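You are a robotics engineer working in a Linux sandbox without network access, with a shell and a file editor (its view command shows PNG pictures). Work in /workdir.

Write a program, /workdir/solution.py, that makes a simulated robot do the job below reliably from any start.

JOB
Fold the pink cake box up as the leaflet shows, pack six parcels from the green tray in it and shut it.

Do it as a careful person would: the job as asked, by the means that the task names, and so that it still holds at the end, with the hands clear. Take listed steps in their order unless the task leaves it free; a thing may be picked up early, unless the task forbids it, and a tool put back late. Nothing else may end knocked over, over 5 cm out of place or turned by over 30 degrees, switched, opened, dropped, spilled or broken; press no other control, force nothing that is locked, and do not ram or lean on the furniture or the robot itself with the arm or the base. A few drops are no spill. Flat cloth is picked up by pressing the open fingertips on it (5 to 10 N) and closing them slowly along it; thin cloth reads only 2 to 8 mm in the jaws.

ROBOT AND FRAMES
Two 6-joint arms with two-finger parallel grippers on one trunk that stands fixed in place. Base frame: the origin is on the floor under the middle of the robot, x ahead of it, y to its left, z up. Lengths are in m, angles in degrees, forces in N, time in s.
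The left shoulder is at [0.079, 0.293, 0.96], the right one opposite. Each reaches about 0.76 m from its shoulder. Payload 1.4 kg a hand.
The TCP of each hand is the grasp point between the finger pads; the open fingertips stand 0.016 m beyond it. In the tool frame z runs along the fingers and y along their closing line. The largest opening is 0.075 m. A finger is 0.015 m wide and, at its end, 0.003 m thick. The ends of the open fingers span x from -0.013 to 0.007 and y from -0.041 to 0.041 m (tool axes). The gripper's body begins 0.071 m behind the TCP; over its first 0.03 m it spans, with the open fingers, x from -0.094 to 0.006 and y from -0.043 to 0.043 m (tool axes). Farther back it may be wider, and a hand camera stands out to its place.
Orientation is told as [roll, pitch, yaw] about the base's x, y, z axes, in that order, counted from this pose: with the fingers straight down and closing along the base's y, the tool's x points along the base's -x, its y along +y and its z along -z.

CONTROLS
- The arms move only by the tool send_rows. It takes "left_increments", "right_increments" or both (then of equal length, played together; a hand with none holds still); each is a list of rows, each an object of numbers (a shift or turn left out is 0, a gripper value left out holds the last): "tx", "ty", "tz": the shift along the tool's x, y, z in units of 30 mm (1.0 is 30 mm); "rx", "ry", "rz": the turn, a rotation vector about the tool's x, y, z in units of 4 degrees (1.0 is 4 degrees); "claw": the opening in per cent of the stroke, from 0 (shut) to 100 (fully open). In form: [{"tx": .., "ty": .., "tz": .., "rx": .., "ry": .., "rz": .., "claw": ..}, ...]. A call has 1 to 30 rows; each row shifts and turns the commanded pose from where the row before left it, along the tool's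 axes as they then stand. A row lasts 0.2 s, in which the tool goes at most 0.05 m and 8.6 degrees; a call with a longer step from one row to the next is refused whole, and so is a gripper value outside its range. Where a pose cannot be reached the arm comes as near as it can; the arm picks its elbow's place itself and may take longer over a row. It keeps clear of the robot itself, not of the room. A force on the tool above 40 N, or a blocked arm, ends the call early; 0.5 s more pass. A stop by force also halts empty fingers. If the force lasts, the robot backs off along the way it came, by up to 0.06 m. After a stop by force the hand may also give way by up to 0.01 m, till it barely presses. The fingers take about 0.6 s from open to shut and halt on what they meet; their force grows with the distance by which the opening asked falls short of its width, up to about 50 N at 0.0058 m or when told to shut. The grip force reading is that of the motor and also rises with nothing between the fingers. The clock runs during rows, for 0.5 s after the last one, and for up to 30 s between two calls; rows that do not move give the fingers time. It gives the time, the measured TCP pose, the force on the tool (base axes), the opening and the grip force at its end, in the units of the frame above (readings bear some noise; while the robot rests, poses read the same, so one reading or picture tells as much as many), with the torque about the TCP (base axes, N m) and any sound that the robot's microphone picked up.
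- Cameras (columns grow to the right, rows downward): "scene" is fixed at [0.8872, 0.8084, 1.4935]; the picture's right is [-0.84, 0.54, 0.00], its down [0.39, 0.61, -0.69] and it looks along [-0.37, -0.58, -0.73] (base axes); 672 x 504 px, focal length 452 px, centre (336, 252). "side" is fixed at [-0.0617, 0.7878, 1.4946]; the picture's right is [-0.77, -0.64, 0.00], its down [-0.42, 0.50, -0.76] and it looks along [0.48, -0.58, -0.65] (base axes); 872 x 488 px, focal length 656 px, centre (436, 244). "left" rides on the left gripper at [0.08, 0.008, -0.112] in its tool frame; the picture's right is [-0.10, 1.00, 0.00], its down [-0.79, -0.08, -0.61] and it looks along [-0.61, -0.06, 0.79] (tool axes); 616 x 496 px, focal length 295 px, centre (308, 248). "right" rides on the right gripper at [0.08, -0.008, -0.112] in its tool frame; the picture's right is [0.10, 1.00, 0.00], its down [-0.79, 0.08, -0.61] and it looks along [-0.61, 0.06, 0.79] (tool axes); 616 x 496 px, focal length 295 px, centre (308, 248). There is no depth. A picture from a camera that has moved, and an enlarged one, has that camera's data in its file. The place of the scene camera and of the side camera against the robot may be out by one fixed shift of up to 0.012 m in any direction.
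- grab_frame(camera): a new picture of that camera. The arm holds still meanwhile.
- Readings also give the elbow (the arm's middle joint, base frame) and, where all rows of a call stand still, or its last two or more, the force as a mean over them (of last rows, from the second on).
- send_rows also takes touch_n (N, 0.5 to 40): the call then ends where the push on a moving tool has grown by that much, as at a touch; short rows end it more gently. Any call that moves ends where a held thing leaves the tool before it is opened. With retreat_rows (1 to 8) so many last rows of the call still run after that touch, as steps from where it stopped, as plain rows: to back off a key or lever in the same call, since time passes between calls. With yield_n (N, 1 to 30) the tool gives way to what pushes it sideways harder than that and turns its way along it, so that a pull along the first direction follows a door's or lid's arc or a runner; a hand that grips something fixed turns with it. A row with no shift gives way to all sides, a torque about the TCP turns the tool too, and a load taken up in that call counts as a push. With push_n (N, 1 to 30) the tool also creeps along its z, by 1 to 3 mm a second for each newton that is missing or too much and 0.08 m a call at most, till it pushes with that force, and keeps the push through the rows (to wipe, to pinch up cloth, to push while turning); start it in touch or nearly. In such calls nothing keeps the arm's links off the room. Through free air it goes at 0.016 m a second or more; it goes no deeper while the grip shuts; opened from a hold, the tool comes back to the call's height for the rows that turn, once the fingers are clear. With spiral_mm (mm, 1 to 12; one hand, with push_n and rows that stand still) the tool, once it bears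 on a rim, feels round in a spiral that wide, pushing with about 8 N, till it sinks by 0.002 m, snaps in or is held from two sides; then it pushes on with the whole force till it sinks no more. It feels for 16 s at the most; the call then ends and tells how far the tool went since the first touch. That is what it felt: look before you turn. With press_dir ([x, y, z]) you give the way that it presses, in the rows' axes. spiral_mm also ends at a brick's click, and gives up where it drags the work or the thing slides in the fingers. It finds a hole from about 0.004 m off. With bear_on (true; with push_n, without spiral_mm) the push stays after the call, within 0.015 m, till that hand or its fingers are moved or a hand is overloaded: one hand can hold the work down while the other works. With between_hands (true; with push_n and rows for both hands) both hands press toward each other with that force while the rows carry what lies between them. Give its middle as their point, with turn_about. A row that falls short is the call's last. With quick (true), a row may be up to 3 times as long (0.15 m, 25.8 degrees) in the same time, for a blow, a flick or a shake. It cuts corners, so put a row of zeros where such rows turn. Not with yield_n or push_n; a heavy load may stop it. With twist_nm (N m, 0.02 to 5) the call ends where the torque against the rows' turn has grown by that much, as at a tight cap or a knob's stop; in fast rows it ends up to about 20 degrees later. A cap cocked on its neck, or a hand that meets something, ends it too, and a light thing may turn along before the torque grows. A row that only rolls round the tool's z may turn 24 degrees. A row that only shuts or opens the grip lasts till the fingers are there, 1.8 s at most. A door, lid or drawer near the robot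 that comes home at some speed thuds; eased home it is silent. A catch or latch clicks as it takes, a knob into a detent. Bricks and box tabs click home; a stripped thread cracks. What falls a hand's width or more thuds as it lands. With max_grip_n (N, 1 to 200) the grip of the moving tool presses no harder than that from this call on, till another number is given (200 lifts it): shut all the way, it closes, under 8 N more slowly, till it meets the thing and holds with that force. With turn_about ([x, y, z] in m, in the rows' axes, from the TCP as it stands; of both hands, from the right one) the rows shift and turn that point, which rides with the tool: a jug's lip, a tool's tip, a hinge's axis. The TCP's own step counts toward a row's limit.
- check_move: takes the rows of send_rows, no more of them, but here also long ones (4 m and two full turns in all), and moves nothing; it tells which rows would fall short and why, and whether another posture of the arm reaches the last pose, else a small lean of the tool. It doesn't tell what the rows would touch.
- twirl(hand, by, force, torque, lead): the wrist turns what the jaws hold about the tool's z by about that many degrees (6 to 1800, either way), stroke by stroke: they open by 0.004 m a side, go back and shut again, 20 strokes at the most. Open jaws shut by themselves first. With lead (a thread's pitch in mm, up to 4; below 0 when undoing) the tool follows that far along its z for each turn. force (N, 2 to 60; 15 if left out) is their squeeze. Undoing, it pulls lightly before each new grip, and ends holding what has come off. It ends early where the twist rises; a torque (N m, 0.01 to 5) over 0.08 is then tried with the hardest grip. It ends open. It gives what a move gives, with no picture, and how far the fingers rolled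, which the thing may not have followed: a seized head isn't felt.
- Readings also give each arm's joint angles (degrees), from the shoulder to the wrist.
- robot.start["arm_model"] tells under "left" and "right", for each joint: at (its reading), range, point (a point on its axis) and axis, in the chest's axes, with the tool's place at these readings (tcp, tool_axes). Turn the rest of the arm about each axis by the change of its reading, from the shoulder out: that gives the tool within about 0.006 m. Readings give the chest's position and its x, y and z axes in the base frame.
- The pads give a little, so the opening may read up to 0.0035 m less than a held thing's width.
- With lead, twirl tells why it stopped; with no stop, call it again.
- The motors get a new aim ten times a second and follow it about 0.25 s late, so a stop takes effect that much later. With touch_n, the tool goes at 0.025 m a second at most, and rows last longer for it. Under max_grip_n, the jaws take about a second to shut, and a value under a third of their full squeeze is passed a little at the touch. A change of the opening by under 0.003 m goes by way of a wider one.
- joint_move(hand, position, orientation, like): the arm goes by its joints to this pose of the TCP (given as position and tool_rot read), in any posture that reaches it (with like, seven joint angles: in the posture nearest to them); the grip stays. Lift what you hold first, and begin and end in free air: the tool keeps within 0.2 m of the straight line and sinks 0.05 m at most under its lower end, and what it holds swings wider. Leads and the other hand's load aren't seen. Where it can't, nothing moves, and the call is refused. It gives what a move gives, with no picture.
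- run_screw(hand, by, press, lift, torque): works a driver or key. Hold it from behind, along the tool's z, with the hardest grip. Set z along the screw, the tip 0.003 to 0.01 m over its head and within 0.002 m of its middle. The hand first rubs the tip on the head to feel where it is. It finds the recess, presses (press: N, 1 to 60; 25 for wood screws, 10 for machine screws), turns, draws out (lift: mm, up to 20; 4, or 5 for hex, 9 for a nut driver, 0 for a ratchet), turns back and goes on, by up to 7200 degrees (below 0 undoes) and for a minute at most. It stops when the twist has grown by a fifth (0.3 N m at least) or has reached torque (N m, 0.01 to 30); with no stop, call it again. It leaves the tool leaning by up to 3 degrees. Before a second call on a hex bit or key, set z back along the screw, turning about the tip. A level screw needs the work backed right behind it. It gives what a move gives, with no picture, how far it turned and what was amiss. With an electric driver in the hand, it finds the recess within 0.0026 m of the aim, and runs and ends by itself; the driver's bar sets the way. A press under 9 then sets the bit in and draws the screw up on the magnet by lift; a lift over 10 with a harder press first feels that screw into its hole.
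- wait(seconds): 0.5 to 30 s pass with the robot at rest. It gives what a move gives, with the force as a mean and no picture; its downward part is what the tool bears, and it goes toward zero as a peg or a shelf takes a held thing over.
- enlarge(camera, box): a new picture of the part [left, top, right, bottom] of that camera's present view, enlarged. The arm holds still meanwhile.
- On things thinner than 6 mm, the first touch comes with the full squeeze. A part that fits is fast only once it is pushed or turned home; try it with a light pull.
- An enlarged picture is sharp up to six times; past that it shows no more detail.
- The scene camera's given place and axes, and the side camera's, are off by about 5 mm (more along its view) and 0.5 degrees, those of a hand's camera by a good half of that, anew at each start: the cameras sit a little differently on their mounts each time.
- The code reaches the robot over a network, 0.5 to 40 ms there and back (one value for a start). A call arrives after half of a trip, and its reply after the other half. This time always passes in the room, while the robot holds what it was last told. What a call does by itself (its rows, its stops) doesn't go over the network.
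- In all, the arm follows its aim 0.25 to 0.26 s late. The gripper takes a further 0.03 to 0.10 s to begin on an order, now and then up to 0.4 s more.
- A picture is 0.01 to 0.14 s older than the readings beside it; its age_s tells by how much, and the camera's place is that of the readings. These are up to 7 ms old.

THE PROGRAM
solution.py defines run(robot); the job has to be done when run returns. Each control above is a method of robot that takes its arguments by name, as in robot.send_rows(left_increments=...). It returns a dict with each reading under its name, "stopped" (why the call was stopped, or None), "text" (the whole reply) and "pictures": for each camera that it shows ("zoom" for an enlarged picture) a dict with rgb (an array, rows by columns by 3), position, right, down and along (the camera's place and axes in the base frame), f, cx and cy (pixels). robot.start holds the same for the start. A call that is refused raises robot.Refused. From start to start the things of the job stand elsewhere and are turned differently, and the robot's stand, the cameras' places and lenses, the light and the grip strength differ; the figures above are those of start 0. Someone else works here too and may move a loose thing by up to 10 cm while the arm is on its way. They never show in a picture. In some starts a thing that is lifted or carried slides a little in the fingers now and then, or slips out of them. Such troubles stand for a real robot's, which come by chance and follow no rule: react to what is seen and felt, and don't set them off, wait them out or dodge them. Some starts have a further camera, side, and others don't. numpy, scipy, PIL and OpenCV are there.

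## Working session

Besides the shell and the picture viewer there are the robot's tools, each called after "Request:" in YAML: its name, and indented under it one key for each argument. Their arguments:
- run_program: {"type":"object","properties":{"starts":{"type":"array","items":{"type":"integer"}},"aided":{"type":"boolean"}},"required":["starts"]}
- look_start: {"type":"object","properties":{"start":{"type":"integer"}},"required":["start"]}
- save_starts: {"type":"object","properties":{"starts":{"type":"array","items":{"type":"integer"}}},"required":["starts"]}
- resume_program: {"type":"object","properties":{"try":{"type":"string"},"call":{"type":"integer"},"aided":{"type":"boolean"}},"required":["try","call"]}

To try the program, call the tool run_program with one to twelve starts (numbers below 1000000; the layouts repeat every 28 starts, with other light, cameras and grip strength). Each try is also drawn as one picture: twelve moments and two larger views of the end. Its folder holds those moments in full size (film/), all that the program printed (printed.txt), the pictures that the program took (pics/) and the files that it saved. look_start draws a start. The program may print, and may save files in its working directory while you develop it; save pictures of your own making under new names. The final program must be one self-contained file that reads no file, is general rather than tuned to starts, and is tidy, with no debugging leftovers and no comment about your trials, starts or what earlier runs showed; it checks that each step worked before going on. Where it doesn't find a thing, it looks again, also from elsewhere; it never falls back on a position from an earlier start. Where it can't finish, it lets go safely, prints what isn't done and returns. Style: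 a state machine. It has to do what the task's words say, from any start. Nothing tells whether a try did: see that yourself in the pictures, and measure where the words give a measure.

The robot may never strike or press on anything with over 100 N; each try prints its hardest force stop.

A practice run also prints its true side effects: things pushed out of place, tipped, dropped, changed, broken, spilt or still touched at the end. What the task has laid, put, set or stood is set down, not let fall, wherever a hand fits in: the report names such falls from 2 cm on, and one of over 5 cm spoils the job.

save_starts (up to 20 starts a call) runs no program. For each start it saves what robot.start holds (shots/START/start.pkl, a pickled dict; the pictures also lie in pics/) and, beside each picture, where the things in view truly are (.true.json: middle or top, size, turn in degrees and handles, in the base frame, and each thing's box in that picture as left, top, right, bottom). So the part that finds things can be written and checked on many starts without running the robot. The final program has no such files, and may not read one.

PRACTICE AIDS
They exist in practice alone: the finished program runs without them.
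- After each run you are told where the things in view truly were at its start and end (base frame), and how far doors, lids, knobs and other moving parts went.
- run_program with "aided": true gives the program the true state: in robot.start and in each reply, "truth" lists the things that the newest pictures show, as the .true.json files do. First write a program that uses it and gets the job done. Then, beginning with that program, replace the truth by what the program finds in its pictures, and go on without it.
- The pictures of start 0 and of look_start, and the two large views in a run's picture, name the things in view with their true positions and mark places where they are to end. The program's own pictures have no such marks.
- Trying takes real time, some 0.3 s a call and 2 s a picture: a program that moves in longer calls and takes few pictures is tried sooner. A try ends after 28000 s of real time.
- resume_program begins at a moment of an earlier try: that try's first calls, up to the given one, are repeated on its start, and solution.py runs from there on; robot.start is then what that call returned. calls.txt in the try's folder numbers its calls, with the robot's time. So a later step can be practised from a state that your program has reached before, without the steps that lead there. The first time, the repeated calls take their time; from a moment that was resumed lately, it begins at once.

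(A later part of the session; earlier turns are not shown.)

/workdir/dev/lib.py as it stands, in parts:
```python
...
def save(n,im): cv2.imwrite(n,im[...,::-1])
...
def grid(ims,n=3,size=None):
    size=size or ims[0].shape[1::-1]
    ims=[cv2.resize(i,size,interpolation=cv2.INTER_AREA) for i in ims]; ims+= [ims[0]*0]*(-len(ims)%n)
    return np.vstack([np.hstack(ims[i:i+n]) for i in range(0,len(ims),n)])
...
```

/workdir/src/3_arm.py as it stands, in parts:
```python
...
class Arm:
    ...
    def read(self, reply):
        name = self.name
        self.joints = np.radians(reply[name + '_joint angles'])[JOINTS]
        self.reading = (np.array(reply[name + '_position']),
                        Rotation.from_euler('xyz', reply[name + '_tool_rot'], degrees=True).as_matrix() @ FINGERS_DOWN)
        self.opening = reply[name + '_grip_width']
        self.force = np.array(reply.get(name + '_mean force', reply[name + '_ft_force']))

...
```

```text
truly, parts that move: pink cake box left front ear turns from 90 (shut) to 0 (open) degrees: -0 at the start, -25.5 to 155.4 on the way, 89.6 at the end; pink cake box left side turns from 90 (shut) to 0 (open) degrees: 0 at the start, 0 to 147.1 on the way, 89.5 at the end; pink cake box front wall turns from 90 (shut) to 0 (open) degrees: -0 at the start, -1.4 to 90.6 on the way, 89.5 at the end; pink cake box wall top turns from 90 (shut) to 0 (open) degrees: -0 at the start, -0.3 to 98.6 on the way, 80.6 at the end; pink cake box inner wall turns from 90 (shut) to 0 (open) degrees: -0 at the start, -0 to 108.7 on the way, 98.5 at the end; pink cake box left back ear turns from 90 (shut) to 0 (open) degrees: 0 at the start, -25.8 to 155.7 on the way, 89.7 at the end; pink cake box back wall turns from 90 (shut) to 0 (open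) degrees: -0 at the start, -0.3 to 90.5 on the way, 87.5 at the end; pink cake box lid turns from 90 (shut) to 0 (open) degrees: 0 at the start, -0.2 to 94 on the way, 94 at the end
Trying to pack the parcels: a parcel was missed or slipped

start 191: the program ran to its end; ended at 1287 s after 746 calls; force stops 0; side effects: none; picture: runs/079_start191/film.png
truly, at the start (base frame, m): pink cake box middle [0.549, 0.25, 0.721], turned 37.0 degrees; parcel middle [0.625, -0.144, 0.733], turned -82.0 degrees; pink cake box inside top [0.548, 0.251, 0.723], turned 37.0 degrees; parcel middle [0.697, -0.045, 0.733], turned -85.0 degrees; parcel middle [0.619, -0.05, 0.733], turned -89.0 degrees; parcel middle [0.541, -0.055, 0.733], turned -84.0 degrees; parcel middle [0.547, -0.149, 0.733], turned -91.0 degrees; parcel middle [0.703, -0.139, 0.733], turned -90.0 degrees; pink cake box left side middle [0.454, 0.178, 0.721], turned to 0.0 degrees (shut 90.0, open 0.0); pink cake box left back ear middle [0.387, 0.267, 0.721], turned to 0.0 degrees (shut 90.0, open 0.0); green tray middle [0.622, -0.097, 0.726], turned -87.0 degrees; pink cake box left front ear middle [0.522, 0.089, 0.721], turned to -0.0 degrees (shut 90.0, open 0.0); pink cake box left lid wing middle [0.329, 0.36, 0.721], turned to 0.0 degrees (shut 90.0, open 0.0); pink cake box back wall middle [0.482, 0.339, 0.721], turned to -0.0 degrees (shut 90.0, open 0.0)
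truly, at the end (base frame, m): pink cake box middle [0.457, 0.232, 0.721], turned -16.0 degrees; parcel middle [0.519, 0.258, 0.732], turned -106.0 degrees; pink cake box inside top [0.457, 0.234, 0.723], turned -16.0 degrees; parcel middle [0.416, 0.285, 0.732], turned -105.0 degrees; parcel middle [0.468, 0.273, 0.732], turned -104.0 degrees; parcel middle [0.498, 0.189, 0.732], turned 75.0 degrees; parcel middle [0.399, 0.217, 0.732], turned 73.0 degrees; parcel middle [0.448, 0.202, 0.732], turned 75.0 degrees; pink cake box left back ear middle [0.414, 0.331, 0.746], turned to 89.7 degrees (shut 90.0, open 0.0); pink cake box left lid wing middle [0.372, 0.261, 0.748], turned to 91.5 degrees (shut 90.0, open 0.0); pink cake box left side middle [0.366, 0.258, 0.746], turned to 89.7 degrees (shut 90.0, open 0.0); pink cake box back wall middle [0.48, 0.317, 0.746], turned to 87.6 degrees (shut 90.0, open 0.0); pink cake box lid middle [0.459, 0.239, 0.767], turned to 94.7 degrees (shut 90.0, open 0.0); pink cake box left front ear middle [0.371, 0.169, 0.746], turned to 89.6 degrees (shut 90.0, open 0.0); pink cake box right back ear middle [0.544, 0.294, 0.746], turned to 89.7 degrees (shut 90.0, open 0.0); pink cake box wall top middle [0.434, 0.152, 0.771], turned to 80.7 degrees (shut 90.0, open 0.0)
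truly, parts that move: pink cake box left side turns from 90 (shut) to 0 (open) degrees: 0 at the start, 0 to 149 on the way, 89.7 at the end; pink cake box left back ear turns from 90 (shut) to 0 (open) degrees: 0 at the start, -30.7 to 156.1 on the way, 89.7 at the end; pink cake box left front ear turns from 90 (shut) to 0 (open) degrees: -0 at the start, -30.2 to 155.9 on the way, 89.6 at the end; pink cake box left lid wing turns from 90 (shut) to 0 (open) degrees: 0 at the start, 0 to 156.2 on the way, 91.5 at the end; pink cake box back wall turns from 90 (shut) to 0 (open) degrees: -0 at the start, -0.6 to 90.5 on the way, 87.6 at the end; pink cake box lid turns from 90 (shut) to 0 (open) degrees: -0 at the start, -0.1 to 94.7 on the way, 94.7 at the end; pink cake box right back ear turns from 90 (shut) to 0 (open) degrees: 0 at the start, -28.5 to 156.9 on the way, 89.7 at the end; pink cake box right lid wing turns from 90 (shut) to 0 (open) degrees: 0 at the start, 0 to 164.4 on the way, 94.7 at the end

start 193: the program ran to its end; ended at 1277 s after 753 calls; force stops 1, the hardest at 40 N; side effects: none; picture: runs/079_start193/film.png
truly, at the start (base frame, m): pink cake box middle [0.396, 0.288, 0.721], turned 9.0 degrees; parcel middle [0.287, 0.005, 0.733], turned 0.0 degrees; pink cake box inside top [0.396, 0.29, 0.723], turned 9.0 degrees; parcel middle [0.378, -0.076, 0.733], turned 3.0 degrees; parcel middle [0.282, -0.151, 0.733], turned 1.0 degrees; parcel middle [0.381, 0.002, 0.733], turned -5.0 degrees; parcel middle [0.284, -0.073, 0.733], turned -4.0 degrees; parcel middle [0.376, -0.154, 0.733], turned -6.0 degrees; pink cake box left front ear middle [0.296, 0.158, 0.721], turned to -0.0 degrees (shut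 90.0, open 0.0); pink cake box front wall middle [0.413, 0.178, 0.721], turned to -0.0 degrees (shut 90.0, open 0.0); pink cake box left side middle [0.278, 0.27, 0.721], turned to 0.0 degrees (shut 90.0, open 0.0); pink cake box wall top middle [0.417, 0.151, 0.721], turned to -0.0 degrees (shut 90.0, open 0.0); pink cake box inner wall middle [0.422, 0.124, 0.721], turned to -0.0 degrees (shut 90.0, open 0.0); pink cake box left back ear middle [0.261, 0.379, 0.721], turned to 0.0 degrees (shut 90.0, open 0.0); pink cake box right front ear middle [0.531, 0.195, 0.721], turned to -0.0 degrees (shut 90.0, open 0.0); pink cake box back wall middle [0.378, 0.398, 0.721], turned to -0.0 degrees (shut 90.0, open 0.0)
truly, at the end (base frame, m): pink cake box middle [0.402, 0.213, 0.721], turned -10.0 degrees; parcel middle [0.461, 0.246, 0.732], turned -101.0 degrees; pink cake box inside top [0.403, 0.215, 0.723], turned -10.0 degrees; parcel middle [0.359, 0.263, 0.732], turned -100.0 degrees; parcel middle [0.411, 0.251, 0.732], turned 80.0 degrees; parcel middle [0.447, 0.175, 0.732], turned 80.0 degrees; parcel middle [0.346, 0.193, 0.732], turned -101.0 degrees; parcel middle [0.397, 0.181, 0.732], turned -102.0 degrees; pink cake box left back ear middle [0.351, 0.307, 0.746], turned to 89.4 degrees (shut 90.0, open 0.0); pink cake box back wall middle [0.418, 0.299, 0.746], turned to 87.7 degrees (shut 90.0, open 0.0); pink cake box left lid wing middle [0.316, 0.234, 0.748], turned to 94.1 degrees (shut 90.0, open 0.0); pink cake box left side middle [0.309, 0.23, 0.746], turned to 89.6 degrees (shut 90.0, open 0.0); pink cake box lid middle [0.404, 0.22, 0.767], turned to 94.6 degrees (shut 90.0, open 0.0); pink cake box right back ear middle [0.483, 0.283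, 0.746], turned to 89.7 degrees (shut 90.0, open 0.0); pink cake box left front ear middle [0.323, 0.143, 0.746], turned to 89.6 degrees (shut 90.0, open 0.0); pink cake box wall top middle [0.387, 0.131, 0.771], turned to 87.1 degrees (shut 90.0, open 0.0)
truly, parts that move: pink cake box left front ear turns from 90 (shut) to 0 (open) degrees: -0 at the start, -28 to 155.7 on the way, 89.6 at the end; pink cake box front wall turns from 90 (shut) to 0 (open) degrees: -0 at the start, -1.7 to 90.5 on the way, 89.4 at the end; pink cake box left side turns from 90 (shut) to 0 (open) degrees: 0 at the start, 0 to 148.4 on the way, 89.6 at the end; pink cake box wall top turns from 90 (shut) to 0 (open) degrees: -0 at the start, -0.3 to 97.8 on the way, 87.1 at the end; pink cake box inner wall turns from 90 (shut) to 0 (open) degrees: -0 at the start, -0.1 to 110 on the way, 92.1 at the end; pink cake box left back ear turns from 90 (shut) to 0 (open) degrees: 0 at the start, -28.4 to 155.9 on the way, 89.4 at the end; pink cake box right front ear turns from 90 (shut) to 0 (open) degrees: -0 at the start, -28.1 to 156.2 on the way, 89.6 at the end; pink cake box back wall turns from 90 (shut) to 0 (open) degrees: -0 at the start, -0.6 to 90.5 on the way, 87.7 at the end

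start 194: the program ran to its end; ended at 1454 s after 846 calls; force stops 0; side effects: none; picture: runs/079_start194/film.png
truly, at the start (base frame, m): pink cake box middle [0.505, 0.315, 0.721], turned -27.0 degrees; parcel middle [0.527, -0.012, 0.733], turned 173.0 degrees; pink cake box inside top [0.506, 0.317, 0.723], turned -27.0 degrees; parcel middle [0.502, -0.165, 0.733], turned 172.0 degrees; parcel middle [0.435, 0.004, 0.733], turned 166.0 degrees; parcel middle [0.409, -0.15, 0.733], turned 167.0 degrees; parcel middle [0.515, -0.089, 0.733], turned 168.0 degrees; parcel middle [0.422, -0.073, 0.733], turned 175.0 degrees; pink cake box left front ear middle [0.349, 0.268, 0.721], turned to -0.0 degrees (shut 90.0, open 0.0); pink cake box inner wall middle [0.431, 0.166, 0.721], turned to -0.0 degrees (shut 90.0, open 0.0); pink cake box wall top middle [0.443, 0.191, 0.721], turned to -0.0 degrees (shut 90.0, open 0.0); pink cake box front wall middle [0.456, 0.216, 0.721], turned to -0.0 degrees (shut 90.0, open 0.0); pink cake box left side middle [0.399, 0.368, 0.721], turned to 0.0 degrees (shut 90.0, open 0.0); pink cake box right front ear middle [0.561, 0.161, 0.721], turned to -0.0 degrees (shut 90.0, open 0.0); green tray middle [0.468, -0.081, 0.726], turned 170.0 degrees; pink cake box right side middle [0.612, 0.262, 0.721], turned to 0.0 degrees (shut 90.0, open 0.0)
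truly, at the end (base frame, m): pink cake box middle [0.415, 0.218, 0.721], turned -10.0 degrees; parcel middle [0.475, 0.249, 0.732], turned 80.0 degrees; pink cake box inside top [0.415, 0.22, 0.723], turned -10.0 degrees; parcel middle [0.373, 0.273, 0.732], turned 81.0 degrees; parcel middle [0.422, 0.259, 0.732], turned -100.0 degrees; parcel middle [0.461, 0.178, 0.732], turned 78.0 degrees; parcel middle [0.356, 0.191, 0.732], turned 78.0 degrees; parcel middle [0.409, 0.182, 0.732], turned 79.0 degrees; pink cake box left back ear middle [0.364, 0.312, 0.746], turned to 89.4 degrees (shut 90.0, open 0.0); pink cake box back wall middle [0.43, 0.304, 0.746], turned to 87.6 degrees (shut 90.0, open 0.0); pink cake box left lid wing middle [0.328, 0.238, 0.749], turned to 94.7 degrees (shut 90.0, open 0.0); pink cake box left side middle [0.322, 0.235, 0.746], turned to 90.1 degrees (shut 90.0, open 0.0); pink cake box lid middle [0.416, 0.225, 0.768], turned to 94.2 degrees (shut 90.0, open 0.0); pink cake box right back ear middle [0.495, 0.288, 0.746], turned to 89.6 degrees (shut 90.0, open 0.0); pink cake box left front ear middle [0.336, 0.147, 0.746], turned to 89.6 degrees (shut 90.0, open 0.0); pink cake box wall top middle [0.4, 0.136, 0.771], turned to 80.7 degrees (shut 90.0, open 0.0)
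truly, parts that move: pink cake box left front ear turns from 90 (shut) to 0 (open) degrees: -0 at the start, -22.6 to 155.2 on the way, 89.6 at the end; pink cake box inner wall turns from 90 (shut) to 0 (open) degrees: -0 at the start, -0 to 109.2 on the way, 98.3 at the end; pink cake box wall top turns from 90 (shut) to 0 (open) degrees: -0 at the start, -0.3 to 98 on the way, 80.7 at the end; pink cake box front wall turns from 90 (shut) to 0 (open) degrees: -0 at the start, -1.4 to 90.6 on the way, 89.5 at the end; pink cake box left side turns from 90 (shut) to 0 (open) degrees: 0 at the start, 0 to 146 on the way, 90.1 at the end; pink cake box right front ear turns from 90 (shut) to 0 (open) degrees: -0 at the start, -26.6 to 156.4 on the way, 89.6 at the end; pink cake box right side turns from 90 (shut) to 0 (open) degrees: 0 at the start, 0 to 147.6 on the way, 88.7 at the end; pink cake box back wall turns from 90 (shut) to 0 (open) degrees: -0 at the start, -0.5 to 90.5 on the way, 87.6 at the end
Trying to fold the lid's flaps: the box is not where it was
Trying to pack the parcels: a parcel was missed or slipped
```

```bash
cd /workdir; ls runs/079_start178 runs/079_start178/film; ls runs/079_start178/pics | tail -60 | tr '\n' ' '; cat src/8_lid.py
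```

```text
runs/079_start178:
calls.txt
film
film.png
pics
printed.txt
solution.py

runs/079_start178/film:
00_0s.png
01_54s.png
02_103s.png
03_170s.png
04_267s.png
05_410s.png
06_569s.png
07_742s.png
08_924s.png
09_1142s.png
10_1411s.png
11_1717s.png
807_right.json 807_right.png 815_right.json 815_right.png 825_left.json 825_left.png 835_left.json 835_left.png 846_right.json 846_right.png 854_right.json 854_right.png 864_left.json 864_left.png 873_left.json 873_left.png 882_right.json 882_right.png 890_right.json 890_right.png 900_left.json 900_left.png 910_left.json 910_left.png 919_left.json 919_left.png 923_right.json 923_right.png 928_right.json 928_right.png 933_right.json 933_right.png 956_left.json 956_left.png 957_zoom.json 957_zoom.png 960_left.json 960_left.png 961_zoom.json 961_zoom.png 970_left.json 970_left.png 971_zoom.json 971_zoom.png 974_left.json 974_left.png 975_zoom.json 975_zoom.png 983_left.json 983_left.png 984_zoom.json 984_zoom.png 987_left.json 987_left.png 988_zoom.json 988_zoom.png 996_left.json 996_left.png 997_zoom.json 997_zoom.png 

# ---------------------------------------------------------------- the lid
LID_FLEX = 12
TUCK, TUCK_FOLD = 66, 118
# The angles of the back wall, the lid and its tuck: sprung open, ajar and shut.
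LID_SHAPES = list(product(range(38, 79, 8), range(6, 63, 8), (25, 55, 85))) + [(87, lid, 86) for lid in range(65, 98, 3)]


def tuck_grip(world, angle, rest, offset, pitch, flip, tuck=TUCK):
    """The pose in which the jaws hold the edge of the tuck while the back wall is bent from its rest to this angle."""
    fold, shift = world.frames({'back': angle, 'lid': min(0.8 * (angle - rest), LID_FLEX), 'tuck': tuck})['tuck']
    across, outward, face = fold.T
    tool = about(face, pitch) @ np.column_stack([-flip * across, -flip * face, -outward])
    return fold @ mm(offset, 320, 0) + shift - tool @ TIP, tool


def lid_slope(world):
    """The angle at which the end of the open lid stands, seen from the foot of the back wall."""
    return world.angles['back'] + 0.77 * world.angles['lid']


def lid_block(world, back, lid):
    fold, shift = world.frames({'back': back, 'lid': lid})['lid']
    return shift + fold @ mm(0, 217, 20), fold, mm(92, 81, 22)


def plan_tuck_lift(world):
    """The grip on the tuck with which to lift the lid off the table, and the angle that it gets to."""
    start = world.angles['back']
    for end in (46, 40, 35):
        motions = []
        for grip in product((0, -35), range(-10, 41, 10), (1, -1)):
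            tcps, tools = map(np.array, zip(*(tuck_grip(world, angle, start, *grip) for angle in (start, end / 2, end))))
            if world.room_for('left', tcps[:1], tools[:1], 0.02, ['tuck'], other=[]) > 0:
                motions.append((0.2 * abs(grip[1]), tcps, tools, grip))
        if motions and (motion := handiest(world, 'left', motions, 0.004, 0, ignore=carried_by(['back']), other=[])):
            return motion[3], end
    raise Trouble('the tuck is out of reach')


def pin_floor(mover, swept):
    """The right hand holds the floor down, clear of the rising lid and of these blocks."""
    spots = [mm(x, y, 0) for y in (0, -25) for x in (0, -40, 40)]
    anchor = plan_pin(mover.world, 'right', spots, swept + [lid_block(mover.world, 92, 14)])
    if anchor is None:
        raise Trouble('the right hand cannot hold the floor down')
    pin(mover, 'right', anchor, 14)


def lift_lid(mover):
    """Pinch the tuck, give it its last fold, and bend the back wall up by it till a finger fits under the lid."""
    world, arm, start = mover.world, mover.arms['left'], mover.world.angles['back']
    grip, end = plan_tuck_lift(world)
    mover.travel('left', backed(tuck_grip(world, start, start, *grip), 0.04), 0.04)
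    pin_floor(mover, [block for angle in (start, end / 2, end)
                      for block in arm.blocks(arm.reach(*tuck_grip(world, angle, start, *grip))[0], 0.03)])
    mover.confirm('left')
    rest = 0.6 * (end - 12)
    way = [tuck_grip(world, angle, start, *grip) for angle in np.linspace(start, end, 14)]
    back = [tuck_grip(world, angle, rest, *grip) for angle in np.linspace(end, rest, 9)]
    folding = [tuck_grip(world, start, start, *grip, tuck) for tuck in np.linspace(TUCK, TUCK_FOLD, 7)]
    world.expect('tuck', TUCK, 5)
    world.loosen_together(('back', 'lid'), list(product(range(0, 31, 2), range(0, 13, 4))))
    mover.settle('left', backed(way[0], 0.035), 0.0015, 2)
    mover.follow('left', [backed(way[0], distance) for distance in (0.022, 0.01, 0, 0)])
    mover.grip('left', 0.)
    check_pinch(mover, 'tuck')
    mover.follow('left', folding + folding[-1:] * 15)
    mover.follow('left', folding[::-1])
    mover.follow('left', way + way[-1:] * 16)
    mover.follow('left', back + back[-1:])
    mover.follow('left', back[-1:] * 3 + [backed(back[-1], distance) for distance in (0.01, 0.03, 0.05, 0.07)], 0.024)
    mover.look('left')


def behind_lid(world, back, lid, inset, gap=0.0045):
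    """The point off the lid's outer face, so far in from its end."""
    fold, shift = world.frames({'back': back, 'lid': lid})['lid']
    return fold @ [0, 0.298 - inset, -gap] + shift


def pushing_point(world, back, lid):
    """Where a fingertip pushes the lid: near its end at first, later toward its middle, to leave room for the other hand."""
    inset = np.interp(back, [20, 50, 90], [0.024, 0.033, 0.023]) + np.interp(lid, [14, 30, 60], [0, 0.017, 0.072])
    return behind_lid(world, back, lid, inset)


def raising_points(world):
    """The way of a fingertip that comes in behind the end of the lid and pushes the back wall upright, and the lid's last angle."""
    bent = np.clip(world.angles['lid'] - 8, 0, 44)
    rest = min(lid_slope(world) - 0.77 * bent, 55)
    low = max(rest - 11, 3.5)
    points = [behind_lid(world, angle, bent, inset) for angle, inset in ((rest, -0.05), (low, -0.03), (low, -0.005), (low, 0.012))]
    points += list(np.linspace(points[-1], pushing_point(world, low, bent), 2 + int(bent / 15))[1:-1])
    return points + [pushing_point(world, angle, bent + np.clip(0.5 * (angle - rest), 0, LID_FLEX))
                     for angle in np.linspace(low, 91, int((91 - low) / 4.5) + 1)[1:]], bent + LID_FLEX


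def tip_at(point, tool):
    return point - tool @ TIP, tool


def plan_push(world, points, wanted_rake=22):
    """The handiest tool axes with which the shut fingers, coming from behind the lid, pass through these points.

    They are raked, so that the end of the lid rides up on them, and turn a flat side to it: their heel would press it down.
    """
    points, motions = np.array(points)[np.linspace(0, len(points) - 1, 7).round().astype(int)], []
    for rake, lean, heading in product(range(12, 37, 4), range(10, 45, 5), range(-180, 180, 10)):
        tool = world.box_axes @ turn(np.radians([-rake, -lean, 0])) @ about(UP, heading) @ FINGERS_DOWN
        if (heel := abs(tool[:, 0] @ world.box_axes[:, 1])) < 0.45:
            motions.append((0.7 * abs(rake - wanted_rake) + 0.45 * lean + 10 * heel, points - tool @ TIP, [tool] * len(points)))
    motion = handiest(world, 'left', motions, 0, 0.003, ignore=list(PANELS))
    if motion is None:
        raise Trouble('the lid is out of reach')
    return motion[2][0]


def raise_back(mover):
    """Push the lid from behind till the back wall stands, and hold it there for the crease to set."""
    world = mover.world
    points, _ = raising_points(world)
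    tool = plan_push(world, points, 32)
    mover.travel('left', tip_at(points[0], tool), 0.)
    if 'right' not in mover.pins:
        pin_floor(mover, mover.arms['left'].blocks())
    points, bent = raising_points(world)
    way_back = ([pushing_point(world, back, lid) for back, lid in np.linspace((91, bent), (42, bent - LID_FLEX), 12)]
                + [behind_lid(world, 40, bent - LID_FLEX, inset) for inset in (0.01, -0.02, -0.05)])
    world.loosen_together(('back', 'lid'), list(product(range(10, 63, 4), range(0, 41, 8))))
    mover.follow('left', [tip_at(point, tool) for point in points])
    mover.rest(8)
    mover.follow('left', [tip_at(point, tool) for point in way_back])
    unpin(mover, 'right')
    mover.park('right')


def plan_stop(world, other):
    """The tool axes with which the shut fingers of the right hand keep the box from sliding, and guide the tuck."""
    points = world.in_room([mm(0, -93, 30), mm(0, -125, 50), mm(0, -120, 140), tuck_point(62, 108), tuck_point(80, 108)])
    lean = 40 * world.box_axes[:2, 1] + 10 * unit(world.box_place - world.arms['right'].points[0])[:2]
    motions = [(0.3 * cost, [points[0] - tool @ TIP], [tool]) for cost, tool in stances(lean, (0, 10, 20))
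               if world.arms['right'].reach(points - tool @ TIP, np.array([tool] * len(points)))[1].min() > 4]
    motion = motions and handiest(world, 'right', motions, 0, 0.002, other=other)
    if not motion:
        raise Trouble('the front of the box is out of reach')
    return motion[2][0]


def tuck_frame(lid, tuck):
    return panel_frames({'back': 88, 'lid': lid + 4, 'tuck': tuck})['tuck']


def tuck_point(lid, tuck):
    """Where in the box's frame a fingertip bears on the outside of the tuck, above the rim."""
    fold, shift = tuck_frame(lid, tuck)
    return fold @ [0, 0.298 + np.interp(lid, [74, 80], [0.03, 0.015]), -0.0035] + shift


def on_lid(world, tool, *angles):
    return [tip_at(pushing_point(world, 90, lid), tool) for lid in angles]


def bend_tuck(mover, left, right, depth, lag):
    """Bend the tuck in to this angle and lower the lid, which lags behind by some degrees. Tells whether the tuck got past the rim."""
    world = mover.world

    def both(lids, tucks):
        lids, tucks = np.broadcast_arrays(lids, tucks)
        efforts = np.interp(tucks, [55, 100], [0, 1])
        presses = [(-(2 + 5 * effort) * UP - 2 * effort * world.box_axes[:, 1], TIP) for effort in efforts]
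        pushes = [(effort * (3.5 * world.box_axes @ tuck_frame(lid, tuck)[0][:, 2] + 1.5 * UP), TIP)
                  for lid, tuck, effort in zip(lids, tucks, efforts)]
        tips = [tip_at(world.in_room(tuck_point(*pair)), right) for pair in zip(lids, tucks)]
        mover.play({'left': mover.way_through('left', on_lid(world, left, *lids - np.interp(lids, [70, 80], [lag, 0])), presses),
                    'right': mover.way_through('right', tips, pushes)})

    mover.follow('left', on_lid(world, left, *np.array([58, 62, 62]) - lag), None, [(-2 * UP, TIP)])
    for tucks in ((-10, 5, 20, 32, 44, 55), (62, 70, 78), (85, 92, 98), (depth, depth)):
        both(62, tucks)
    for lids in ((64, 66, 68), (70, 72, 74), (76, 78, 80, 80)):
        both(lids, depth)
        if mover.arms['left'].force[2] > 14:
            both((74, 68, 62, 58, 58), (98, 92, 85, 70, 55))
            return False
    return True


def tuck_in(mover):
    """The left hand pushes the lid over; the right one backs the box at first, then bends the tuck in.

    Meanwhile the lid is held between the two fingertips, so that the box does not slide. Returns the left tool's axes.
    """
    world, arm = mover.world, mover.arms['left']
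    points, bent = raising_points(world)
    left = plan_push(world, points + [pushing_point(world, 90, lid) for lid in np.linspace(bent, 90, 13)])
    swept = [block for pose in on_lid(world, left, bent, 60, 90) for block in arm.blocks(arm.reach(*pose)[0], 0)]
    right = plan_stop(world, swept + [lid_block(world, 90, lid) for lid in (30, 45, 60)])

    def ahead(*places):
        return [tip_at(world.in_room(mm(0, *place)), right) for place in places]

    mover.travel('left', tip_at(points[0], left), 0.)
    mover.travel('right', *ahead((-115, 60)), 0.)
    mover.confirm('right')
    mover.follow('right', ahead((-113, 45), (-110, 32), (-103, 30), (-97, 30), (-93, 30), (-93, 30)))
    mover.settle('right', *ahead((-93, 30)), 0.002, 2)
    points, bent = raising_points(world)
    world.loosen_together(('back', 'lid', 'tuck'), LID_SHAPES)
    mover.follow('left', [tip_at(point, left) for point in points])
    mover.follow('left', on_lid(world, left, *np.arange(min(bent + 5, 55), 56, 5), 55))
    trouble = 'a wing is caught'
    if pose_gap(arm.pose, *on_lid(world, left, 55))[0] < 0.01:
        mover.follow('right', ahead((-105, 35), (-125, 50), (-132, 80)))
        for depth, lag in ((108, 0), (114, 3), (118, -2)):
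            mover.follow('right', ahead((-130, 110), (-115, 140)))
            if bend_tuck(mover, left, right, depth, lag):
                mover.follow('right', ahead((-82, 60), (-100, 66), (-120, 75), (-145, 90)))
                return left
        mover.follow('right', ahead((-120, 115), (-150, 120)))
        trouble = 'the tuck comes down on the rim'
    mover.follow('left', on_lid(world, left, *np.linspace(45, bent, 6)) + [tip_at(point, left) for point in points[::-1]])
    raise Trouble(trouble)


def press_lid(mover, tool, start, allowance):
    """Press the lid home from this angle; if it goes down, within the allowance, hold it there for its creases to set."""
    world, arm = mover.world, mover.arms['left']
    home, = on_lid(world, tool, 90)
    mover.follow('left', on_lid(world, tool, *np.arange(start, 90, 2), 90, 90), None, [(-6 * UP, TIP)])
    if (arm.pose[0] + arm.pose[1] @ lowest_tip(tool))[2] < pushing_point(world, 90, 90)[2] + allowance:
        mover.follow('left', [home] * 3, None, [(-9 * UP, TIP)])
        mover.rest(10)
    mover.follow('left', [raised(home, height) for height in (0, 0.005, 0.01, 0.02, 0.04, 0.07, 0.1, 0.13)])


def shut_lid(mover):
    world = mover.world
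    if world.angles['back'] + world.angles['lid'] < 150:
        return press_lid(mover, tuck_in(mover), 82, -0.002)
    tool = plan_push(world, [pushing_point(world, 90, lid) for lid in (60, 90)])
    mover.travel('left', raised(*on_lid(world, tool, 72), 0.02), 0.)
    press_lid(mover, tool, 72, 0.001)
```

View /workdir/runs/079_start178/film.png

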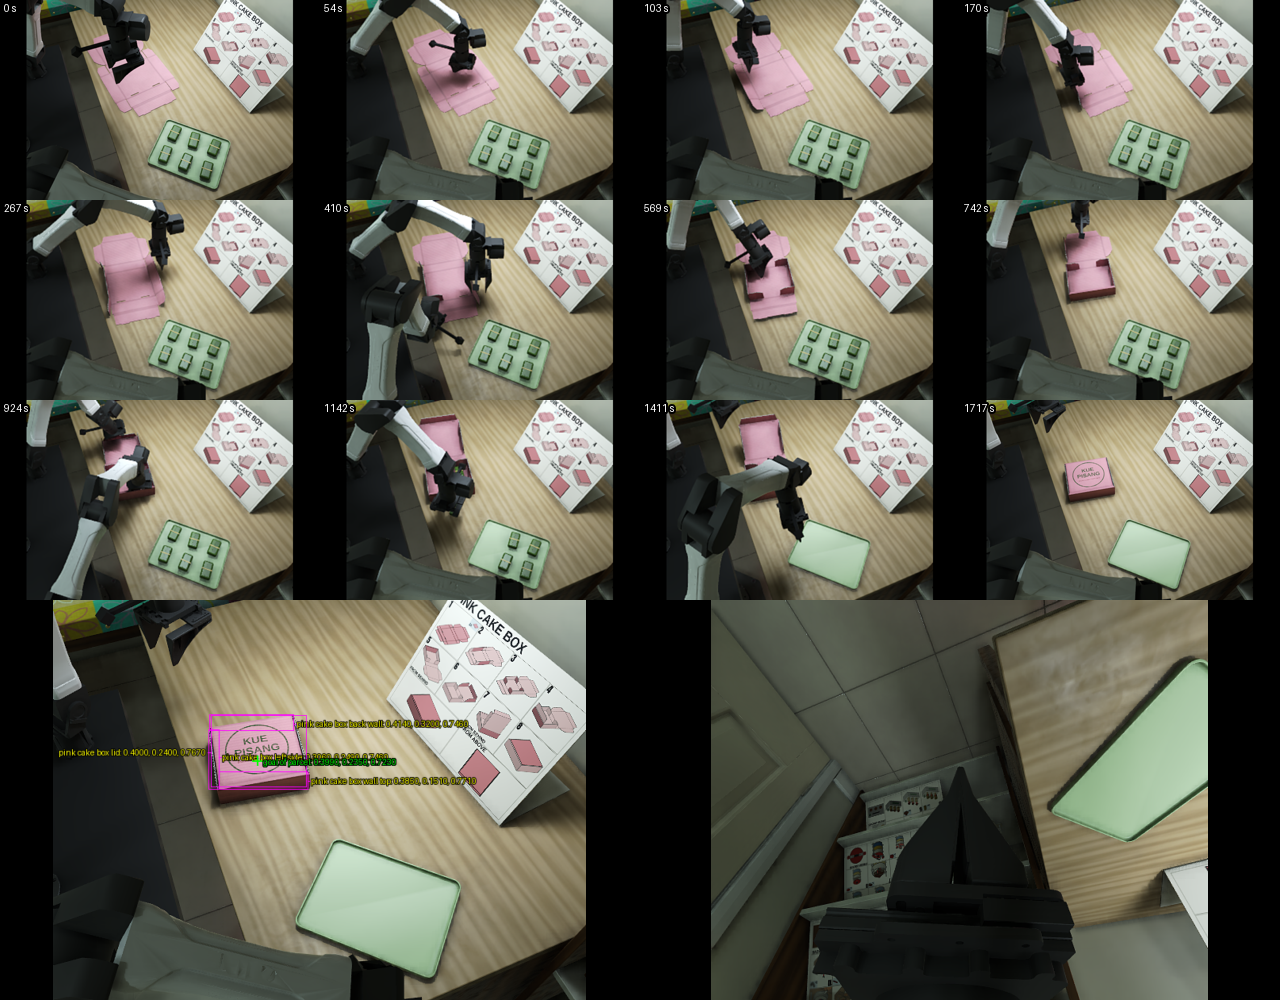

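```bash
cd /workdir; ls runs/079_start178/pics | grep png | sort -n | tail -40 | tr '\n' ' '; python3 - <<'E'
exec(open('/workdir/dev/lib.py').read())
d='/workdir/runs/079_start178/pics/'
save('/tmp/a.png',grid([cv2.imread(d+f+'.png')[...,::-1] for f in ('956_left','957_zoom','960_left','961_zoom')],2,(616,496)))
E
sed -n 1,24p src/4_sight.py; sed -n 47,229p src/4_sight.py
```

```text
910_left.png 919_left.png 923_right.png 928_right.png 933_right.png 956_left.png 957_zoom.png 960_left.png 961_zoom.png 970_left.png 971_zoom.png 974_left.png 975_zoom.png 983_left.png 984_zoom.png 987_left.png 988_zoom.png 996_left.png 997_zoom.png 1000_left.png 1001_zoom.png 1010_left.png 1011_zoom.png 1014_left.png 1015_zoom.png 1023_left.png 1024_zoom.png 1027_left.png 1028_zoom.png 1037_left.png 1038_zoom.png 1041_left.png 1042_zoom.png 1050_left.png 1051_zoom.png 1054_left.png 1057_left.png 1058_zoom.png 1066_left.png 1067_zoom.png 

# ---------------------------------------------------------------- seeing
HINGES = [name for name in PANELS if name != 'floor']
# The state that the pictures keep up to date: errors of both arms and of the scene camera, the box's
# turn and place, the angles of its creases, and the play in the arm at the latest picture.
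ERRORS = {'left': slice(0, 48), 'right': slice(48, 96)}
SCENE, BOX, CREASES, PLAY = slice(96, 102), slice(102, 108), slice(108, 122), slice(122, 128)
STATES = 128
COARSE = 4
WIDE_REACHES = (12, 12, 8, 8, 5, 5, 3, 3, 3)
Edges = namedtuple('Edges', 'owner points pixels normals flat cut banded')
OTHER = {'left': 'right', 'right': 'left'}


def sample(image, pixels):
    pixels = (np.atleast_3d(pixels) if pixels.ndim > 2 else pixels[None]).astype(np.float32) - 0.5
    return cv2.remap(image, pixels[..., 0], pixels[..., 1], cv2.INTER_LINEAR, borderMode=cv2.BORDER_REPLICATE)


def blurred(image, width):
    return cv2.GaussianBlur(image, (0, 0), width)


            place, axes = arm.corrected(*self.given)
            tcp, tool, points, joint_axes, links = arm.true_chain(arm.joints)
            mount, play = arm.errors[MOUNT], state[PLAY]
            place, axes = place + tool @ mount[3:], turn(tool @ mount[:3]) @ axes
            self.place = tcp + turn(play[:3]) @ (place - tcp) + play[3:]
            self.axes = turn(play[:3]) @ axes
            for i, torque in enumerate(arm.weight_torques(arm.joints)):
                k = first + 6 * i
                slopes[:3, k:k + 3] = slopes[3:, k + 3:k + 6] = links[i]
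                slopes[3:, k:k + 3] = cross(links[i].T, place - points[i]).T
                slopes[:, first + SAG.start + i] = torque * np.r_[joint_axes[i], cross(joint_axes[i], place - points[i])]
            k = first + MOUNT.start
            slopes[:3, k:k + 3] = slopes[3:, k + 3:k + 6] = tool
            slopes[:, PLAY] = np.eye(6)
            slopes[3:, PLAY.start:PLAY.start + 3] = cross(np.eye(3), place - tcp).T
        self.slopes = slopes

    def depth(self, points):
        return (points - self.place) @ self.axes[:, 2]

    def project(self, points):
        seen = (points - self.place) @ self.axes
        return self.centre + self.f * seen[..., :2] / np.maximum(seen[..., 2:], 0.004)

    def on_level(self, pixels, height):
        """Where the rays of these pixels meet a level plane."""
        rays = np.concatenate([(pixels - self.centre) / self.f, np.ones_like(pixels[..., :1])], -1) @ self.axes.T
        return self.place + rays * (height - self.place[2]) / np.minimum(rays[..., 2:], -1e-3)

    def pixel_slopes(self, points, normals):
        """Pixels that the points move along the normals for each metre in the room."""
        seen = (points - self.place) @ self.axes
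        slope = np.column_stack([normals, -(normals * seen[:, :2]).sum(1) / seen[:, 2]]) * self.f / seen[:, 2:]
        return slope @ self.axes.T

    @cached_property
    def bands(self):
        """How much each pixel looks like the grey cut edge of the card, seen against more card."""
        magenta = np.clip(self.magenta, -0.05, 0.35)
        return (blurred(magenta, 5) - blurred(magenta, 1.5)) / 0.05

    def edge_match(self, reach):
        """A function that scores edge points: by the band there, or by how much more like card it is inside than outside."""
        cardness = blurred(self.pinkness / 0.2 + self.log[..., 2] / 2 + np.clip(self.magenta, -0.15, 0.25) / 0.6, 0.43 * reach)
        bands = cv2.dilate(self.bands, np.ones((int(reach) // 2 * 2 + 1,) * 2))

        def match(pixels, normals, banded):
            contrast = sample(cardness, pixels - reach * normals) - sample(cardness, pixels + reach * normals)
            return (np.clip(np.where(banded, sample(bands, pixels), contrast), -0.1, 1) - 0.3).sum(-1)

        return match

    @cached_property
    def pink(self):
        """A coarse picture: 1 where it is pink, -1 for other colours, and 0 where the box may be hidden."""
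        pink = np.clip((blurred(self.magenta, 1.5) - 0.08) / 0.1, -1, 1)
        pink[self.hidden | (self.rgb[..., 1] > 245) | (self.magenta < -0.45)] = 0
        height, width = np.array(pink.shape) // COARSE
        return cv2.resize(pink[:height * COARSE, :width * COARSE], (width, height), interpolation=cv2.INTER_AREA)

    def area_match(self, frames):
        """The pink, less the other colours, that these panels cover (in pixels)."""
        return COARSE ** 2 * (self.pink * self.silhouette(frames, COARSE)).sum()

    def silhouette(self, frames, shrink=1):
        """Which pixels these panels cover, in a picture made smaller by this factor."""
        mask = np.zeros(np.array(self.hidden.shape) // shrink, np.uint8)
        for name, (fold, shift) in frames.items():
            corners = PANELS[name][3] @ fold[:, :2].T + shift
            depths = self.depth(corners) - 0.02
            if depths.min() < 0:
                corners = np.array([point for a, b, da, db in zip(corners, np.roll(corners, -1, 0), depths, np.roll(depths, -1))
                                    for point in [a] * int(da > 0) + ([a + (b - a) * da / (da - db)] if da * db < 0 else [])])
            if len(corners):
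                cv2.fillPoly(mask, [np.round(16 * (self.project(corners) / shrink - 0.5)).astype(np.int32)], 1, shift=4)
        return mask

    def behind_robot(self):
        mask = np.zeros(self.rgb.shape[:2], np.uint8)
        for arm in self.world.arms.values():
            for body in arm.bodies()[:4 if arm is self.arm else None]:
                if (self.depth(body) > 0.02).all() or arm is self.arm:
                    corners = np.clip(self.project(body), -5000, 5000).astype(np.int32)
                    cv2.fillConvexPoly(mask, cv2.convexHull(corners), 1)
        return cv2.dilate(mask, np.ones((13, 13))) > 0

    def shows(self, points):
        """Which of the points lie in the picture and not behind the robot."""
        pixels, (height, width) = self.project(points), self.hidden.shape
        shown = (self.depth(points) > 0.03) & (pixels > 3).all(1) & (pixels < [width - 3, height - 3]).all(1)
        shown[shown] = ~self.hidden[pixels[shown, 1].astype(int), pixels[shown, 0].astype(int)]
        return shown


class World:
    """What is known of the arms' errors and of the box; every picture refines it (a Kalman filter)."""

    def __init__(self, start):
        self.state, self.cover = np.zeros(STATES), np.zeros((STATES, STATES))
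        self.arms = {name: Arm(name, start, self.state[part]) for name, part in ERRORS.items()}
        for name, part in ERRORS.items():
            self.cover[part, part] = self.arms[name].error_spread()
        self.doubt(SCENE, [np.radians(0.6)] * 3 + [0.01] * 3)
        self.doubt(BOX, [1e-3] * 3 + [1e-4] * 3)
        self.doubt(CREASES, [0.3] * len(HINGES))
        self.state[BOX.stop - 1] = TABLE + CARD / 2
        self.blocks, self.loose, self.table_edge = {}, {}, 0.

    def doubt(self, part, spread):
        self.cover[part, part] += np.diag(np.square(spread))

    def box_may_move(self, distance, degrees):
        self.doubt(BOX, [0, 0, np.radians(degrees), distance, distance, 0])

    def expect(self, hinge, angle, spread):
        k = CREASES.start + HINGES.index(hinge)
        self.state[k], self.cover[k], self.cover[:, k] = angle, 0, 0
        self.cover[k, k] = spread ** 2
        self.loose = {hinges: ballot for hinges, ballot in self.loose.items() if hinge not in hinges}

    def loosen(self, hinge, least, most):
        self.loosen_together([hinge], np.arange(least, most + 0.1, 2)[:, None])

    def loosen_together(self, hinges, options):
        """From now on, the pictures vote on which of these sets of angles the creases have."""
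        options = np.array(options, float)
        for hinge, angles in zip(hinges, options.T):
            self.expect(hinge, np.median(angles), 30)
        self.loose[tuple(hinges)] = options, np.zeros(len(options))

    @property
    def angles(self):
        return dict(zip(HINGES, self.state[CREASES]))

    @property
    def box_axes(self):
        tilt_x, tilt_y, yaw = self.state[BOX][:3]
        return turn([tilt_x, tilt_y, 0]) @ turn([0, 0, yaw])

    @property
    def box_place(self):
        return self.state[BOX][3:].copy()

    @property
    def box_lie(self):
        """The box's x, y and turn on the table."""
        return np.array([*self.box_place[:2], np.degrees(self.state[BOX][2])])

    @box_lie.setter
    def box_lie(self, lie):
        self.state[BOX][2:5] = np.radians(lie[2]), lie[0], lie[1]

    def move_box(self, pivot, shift, degrees):
        place = pivot + about(UP, degrees) @ (self.box_place - pivot) + shift
        self.box_lie = *place[:2], self.box_lie[2] + degrees

    def outline(self, panels=tuple(PANELS)):
        """The corners of these panels in the room."""
        return np.vstack([PANELS[name][3] @ fold[:, :2].T + shift for name, (fold, shift) in self.frames().items() if name in panels])

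    def in_room(self, points):
        return self.box_place + np.asarray(points) @ self.box_axes.T

    def in_box(self, points):
        return (np.asarray(points) - self.box_place) @ self.box_axes

    def frames(self, angles=None):
        axes, place = self.box_axes, self.box_place
        return {name: (axes @ fold, place + axes @ shift)
                for name, (fold, shift) in panel_frames(angles or self.angles).items()}

    def gaps(self, points, ignore=(), angles=None):
        """How far the points are from the table and the things on it."""
        gaps = points[..., 2] - TABLE - CARD
        for name, (fold, shift) in self.frames(angles).items():
            outline = PANELS[name][3]
            if name not in ignore and (outline @ fold[2, :2]).max() + shift[2] > TABLE + 0.006:
                low, high = np.r_[outline.min(0), -CARD / 2], np.r_[outline.max(0), CARD / 2]
                gaps = np.minimum(gaps, gap_to_block((points - shift) @ fold, low, high))
        for place, axes, half in self.blocks.values():
            gaps = np.minimum(gaps, gap_to_block((points - place) @ axes, -half, half))
        return gaps
```

```bash
cd /workdir; sed -n 270,480p src/4_sight.py
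```

```text
        seen = view.shows(points) & (banded | (~beyond | (kind == 'slot')) & (np.abs(facing) > 0.1))
        for k, (name, (fold, shift)) in enumerate(frames.items()):
            eye, ends = (view.place - shift) @ fold, (points - shift) @ fold
            through = seen & (owner != k) & (ends[:, 2] * eye[2] < 0)
            if through.any():
                share = ends[through, 2:] / (ends[through, 2:] - eye[2])
                seen[through] = ~inside(PANELS[name][3], ends[through] + share * (eye - ends[through]))
        return Edges(owner[seen], points[seen], view.project(points[seen]), normals[seen], face[seen, 2] > 0.97, cut[seen], banded[seen])

    def edge_slopes(self, view, frames, points, normals, owner):
        """How far the edge points move along their pixel normals with each part of the state."""
        pull = view.pixel_slopes(points, normals)
        slopes = -np.hstack([cross(points - view.place, pull), pull]) @ view.slopes
        slopes[:, BOX] = np.hstack([cross(points - self.box_place, pull), pull])
        for index, name in enumerate(PANELS):
            mine = owner == index
            while PANELS[name][0] and mine.any():
                (fold, shift), (parent, hinge, out, _) = frames[name], PANELS[name]
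                motion = cross(fold @ cross(out, UP), points[mine] - fold @ hinge - shift)
                slopes[mine, CREASES.start + HINGES.index(name)] = np.radians((motion * pull[mine]).sum(1))
                name = parent
        return slopes

    def fresh_play(self):
        self.state[PLAY], self.cover[PLAY], self.cover[:, PLAY] = 0, 0, 0
        self.doubt(PLAY, [np.radians(0.12)] * 3 + [0.0004] * 3)

    def fit_box(self, view, reaches):
        """Lay the model's edges on those in the picture. Returns the share found and the number looked for."""
        self.fresh_play()
        before, known = self.state.copy(), np.linalg.inv(self.cover)
        coarse, fine = blurred(view.pinkness, 2) / 0.02, blurred(view.pinkness, 1) / 0.025
        blue, magenta = blurred(view.log[..., 2], 0.7) / 0.05, blurred(np.clip(view.magenta, -0.2, 0.3), 1) / 0.04
        for reach in reaches:
            view.locate()
            frames = self.frames()
            edges = self.edges(view, frames)
            if len(edges.points) < 20:
                self.state[:] = before
                return 0., len(edges.points)
            offsets, strengths = np.select(
                [edges.banded, edges.flat, edges.cut, True],
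                [find_steps(image, edges.pixels, edges.normals, reach, image is view.bands)
                 for image in (view.bands, *((coarse, coarse) if reach > 6 else (blue, fine)), magenta)])
            slopes = self.edge_slopes(view, frames, edges.points, edges.normals, edges.owner)
            trust, step = np.clip(strengths, 0, 1), np.zeros(STATES)
            for _ in range(5):
                misses = offsets - slopes @ step
                weights = trust / (1 + (4 * misses / reach) ** 2) ** 2 / (reach / 2.5) ** 2
                information = known + slopes.T @ (slopes * weights[:, None])
                step = np.linalg.solve(information, slopes.T @ (weights * offsets) - known @ (self.state - before))
            self.state += step
        self.cover = np.linalg.inv(information)
        self.cover = (self.cover + self.cover.T) / 2
        view.locate()
        return np.mean((np.abs(misses) < 1.2 + 0.0003 * view.f / view.depth(edges.points)) & (trust > 0.5)), len(misses)

    def search_place(self, view, distance, degrees):
        """Try places and turns of the box for the best match with the picture."""
        edges = self.edges(view, self.frames(), ~edges_of(carried_by(self.unseen())))
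        if len(edges.points) < 20:
            return
        points, normals, banded = (v[::1 + len(v) // 150] for v in (edges.points, edges.normals, edges.banded))
        match = view.edge_match(max(3, 0.09 * distance * view.f / np.median(view.depth(points))))
        steps, middle, best = np.linspace(-distance, distance, 21), points.mean(0), (-np.inf,)
        shifts = np.stack(np.meshgrid(steps, steps, [0.]), -1).reshape(-1, 3)
        for yaw in np.linspace(-degrees, degrees, 11):
            turned = middle + (points - middle) @ about(UP, yaw).T
            scores = (match(view.project(turned + shifts[:, None]), normals, banded)
                      - 8 * np.linalg.norm(shifts, axis=1) / distance - 8 * abs(yaw) / degrees)
            if scores.max() > best[0]:
                best = scores.max(), shifts[scores.argmax()], yaw
        self.move_box(middle, *best[1:])

    def search_table(self, view, margin=40):
        """Of all places and likely turns of the box, take those in which it covers the most pink in a picture from afar."""
        pink = np.pad(view.pink, margin)
        for yaws in (range(-84, 85, 12), range(-16, 17, 4), range(-6, 7, 2)):
            start, pixel, found = self.box_lie, view.project(self.box_place), []
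            for yaw in yaws:
                self.box_lie = start + [0, 0, yaw]
                scores = cv2.matchTemplate(pink, view.silhouette(self.frames(), COARSE).astype(np.float32), cv2.TM_CCORR)
                _, score, _, corner = cv2.minMaxLoc(scores)
                found.append((score, *view.on_level(pixel + COARSE * (np.array(corner) - margin), TABLE)[:2], wrapped(start[2] + yaw)))
            self.box_lie = max(found)[1:]

    def unseen(self):
        return [hinge for hinges, (_, votes) in self.loose.items() if not votes.any() for hinge in hinges]

    def search_creases(self, view):
        """Add the picture's votes for the angles of the loose creases."""
        edge_match, unseen = view.edge_match(3), self.unseen()
        for hinges, (options, votes) in list(self.loose.items()):
            mine, votes = edges_of(carried_by(hinges)), votes.copy()
            scale = (np.median(view.depth(self.outline(carried_by(hinges)))) / view.f) ** 2 / 6e-5
            for k, option in enumerate(options):
                frames = self.frames({**self.angles, **dict(zip(hinges, option))})
                edges = self.edges(view, frames, mine)
                votes[k] += scale * view.area_match(frames)
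                if len(edges.pixels):
                    votes[k] += edge_match(edges.pixels, edges.normals, edges.banded)[0]
            if np.ptp(votes) > 3:
                best = options[votes.argmax()]
                if hinges[0] in unseen or np.abs(best - [self.angles[hinge] for hinge in hinges]).max() > 5:
                    for hinge, angle in zip(hinges, best):
                        self.expect(hinge, angle, 4)
                self.loose[hinges] = options, votes - votes.max()

    def study(self, view, distance=0.02, reaches=(8, 5, 5, 3, 3, 3), askew=0, needed=0.42):
        """Learn from a picture where the box is, within this distance of where it was. Returns False if it is not there."""
        before = best = self.state.copy(), self.cover.copy(), dict(self.loose)
        counts = []
        for search in sorted({0, min(distance, 0.02), distance}):
            self.recall(view, *before)
            self.doubt(CREASES, [0.5] * len(HINGES))
            if askew:
                self.aim_roughly(view, askew)
            if search > 0.02:
                self.search_place(view, search, 200 * search)
            if search:
                self.search_place(view, 0.02, 5)
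            if distance:
                self.box_may_move(0.004, 1.5)
            self.search_creases(view)
            share, count = self.fit_box(view, reaches)
            counts.append(count)
            if share > needed and count > 30:
                best, needed = (self.state.copy(), self.cover.copy(), dict(self.loose)), share + 0.06
            if needed > 0.9:
                break
        self.recall(view, *best)
        return best is not before or counts[0] <= 30

    def recall(self, view, state, cover, loose):
        self.state[:], self.cover, self.loose = state, cover.copy(), dict(loose)
        view.locate()

    def aim_roughly(self, view, degrees):
        """Turn a camera of uncertain aim till the card's outline falls on pink."""
        pinkness, edges = blurred(view.pinkness, 2.5), self.edges(view, self.frames())
        rays = np.column_stack([(edges.pixels - view.centre) / view.f, np.ones(len(edges.pixels))])
        steps = np.radians(np.arange(-degrees, degrees + 0.1))

        def score(change):
            turned = rays @ turn(change)
            moved = view.centre + view.f * turned[:, :2] / turned[:, 2:]
            return (sample(pinkness, moved - 4 * edges.normals) - sample(pinkness, moved + 4 * edges.normals)).sum()

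        if len(rays) > 20:
            best = max(((a, b, c) for a in steps for b in steps for c in np.radians([-3, 0, 3])), key=score)
            self.measure(view.slopes[:3], view.axes @ best, np.radians(1.5))
            view.locate()

    def measure(self, slopes, misses, spread):
        gain = self.cover @ slopes.T @ np.linalg.inv(slopes @ self.cover @ slopes.T + spread ** 2 * np.eye(len(misses)))
        self.state += gain @ misses
        self.cover = self.cover - gain @ slopes @ self.cover

    def fit_fingertips(self, view):
        """Find the open fingertips in a hand's own picture: they tell how its camera is mounted."""
        arm, found = view.arm, 0
        grey = blurred(view.log.mean(2), 0.8)
        for side in (1, -1):
            self.fresh_play()
            view.locate()
            tcp, tool = arm.pose
            corners = (mm((5, 7.2, -10), (5, 2.7, 15), (5, 2, 16), (5, 0.4, 16), (4, 0, 16), (-6, 0, 16), (-18, 0, 3))
                       + [0, arm.opening / 2, 0]) * [1, side, 1]
            pixels = view.project(tcp + corners @ tool.T)
            line = np.vstack([np.linspace(a, b, n + 2)[1:-1] for a, b, n in zip(pixels, pixels[1:], (10, 2, 4, 2, 6, 4))])
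            normals = np.vstack([[unit([(b - a)[1], (a - b)[0]])] * n
                                 for a, b, n in zip(pixels, pixels[1:], (10, 2, 4, 2, 6, 4))]) * -side
            shift = np.zeros(2)
            for reach, pitch in ((24, 1), (1.5, 0.125)):
                shifts = shift + np.stack(np.meshgrid(*[np.arange(-reach, reach + 0.01, pitch)] * 2), -1).reshape(-1, 2)
                moved = line + shifts[:, None]
                contrast = sample(grey, moved + normals) - sample(grey, moved - normals)
                score = np.minimum(contrast, 0.25 if pitch == 1 else 9).mean(1)
                shift = shifts[score.argmax()]
            if np.percentile(contrast[score.argmax()], 15) > 0.15:
                apex = np.repeat([tcp + tool @ corners[2]], 2, 0)
                pull = view.pixel_slopes(apex, np.eye(2))
                slopes, k = np.zeros((2, STATES)), ERRORS[arm.name].start + MOUNT.start
                slopes[:, k:k + 6] = -np.hstack([cross(apex - view.place, pull) @ tool, pull @ tool])
                self.measure(slopes, shift, 0.5)
                found += 1
        view.locate()
        return found


def edges_of(panels):
    return np.isin(EDGE_OWNER, [index for index, name in enumerate(PANELS) if name in panels])


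def gap_to_block(points, low, high):
    beyond = np.maximum(low - points, points - high)
    return np.linalg.norm(np.maximum(beyond, 0), axis=-1) + np.minimum(beyond.max(-1), 0)


def find_steps(image, pixels, normals, reach, peaks=False):
    """Along each normal, how far off the image falls most steeply (or peaks), and by how much."""
    steps = np.arange(-reach, reach + 0.1, 0.5)
    profile = sample(image, pixels[:, None] + steps[:, None] * normals[:, None])
    falls, steps = profile[:, 1:-1] if peaks else profile[:, :-2] - profile[:, 2:], steps[1:-1]
    best = np.clip((falls * np.exp(-0.5 * (steps / reach) ** 2)).argmax(1), 1, len(steps) - 2)
    left, middle, right = (falls[np.arange(len(best)), best + k] for k in (-1, 0, 1))
    between = np.clip(0.5 * (left - right) / np.minimum(left - 2 * middle + right, -1e-9), -1, 1)
    return steps[best] + 0.5 * between, middle
```

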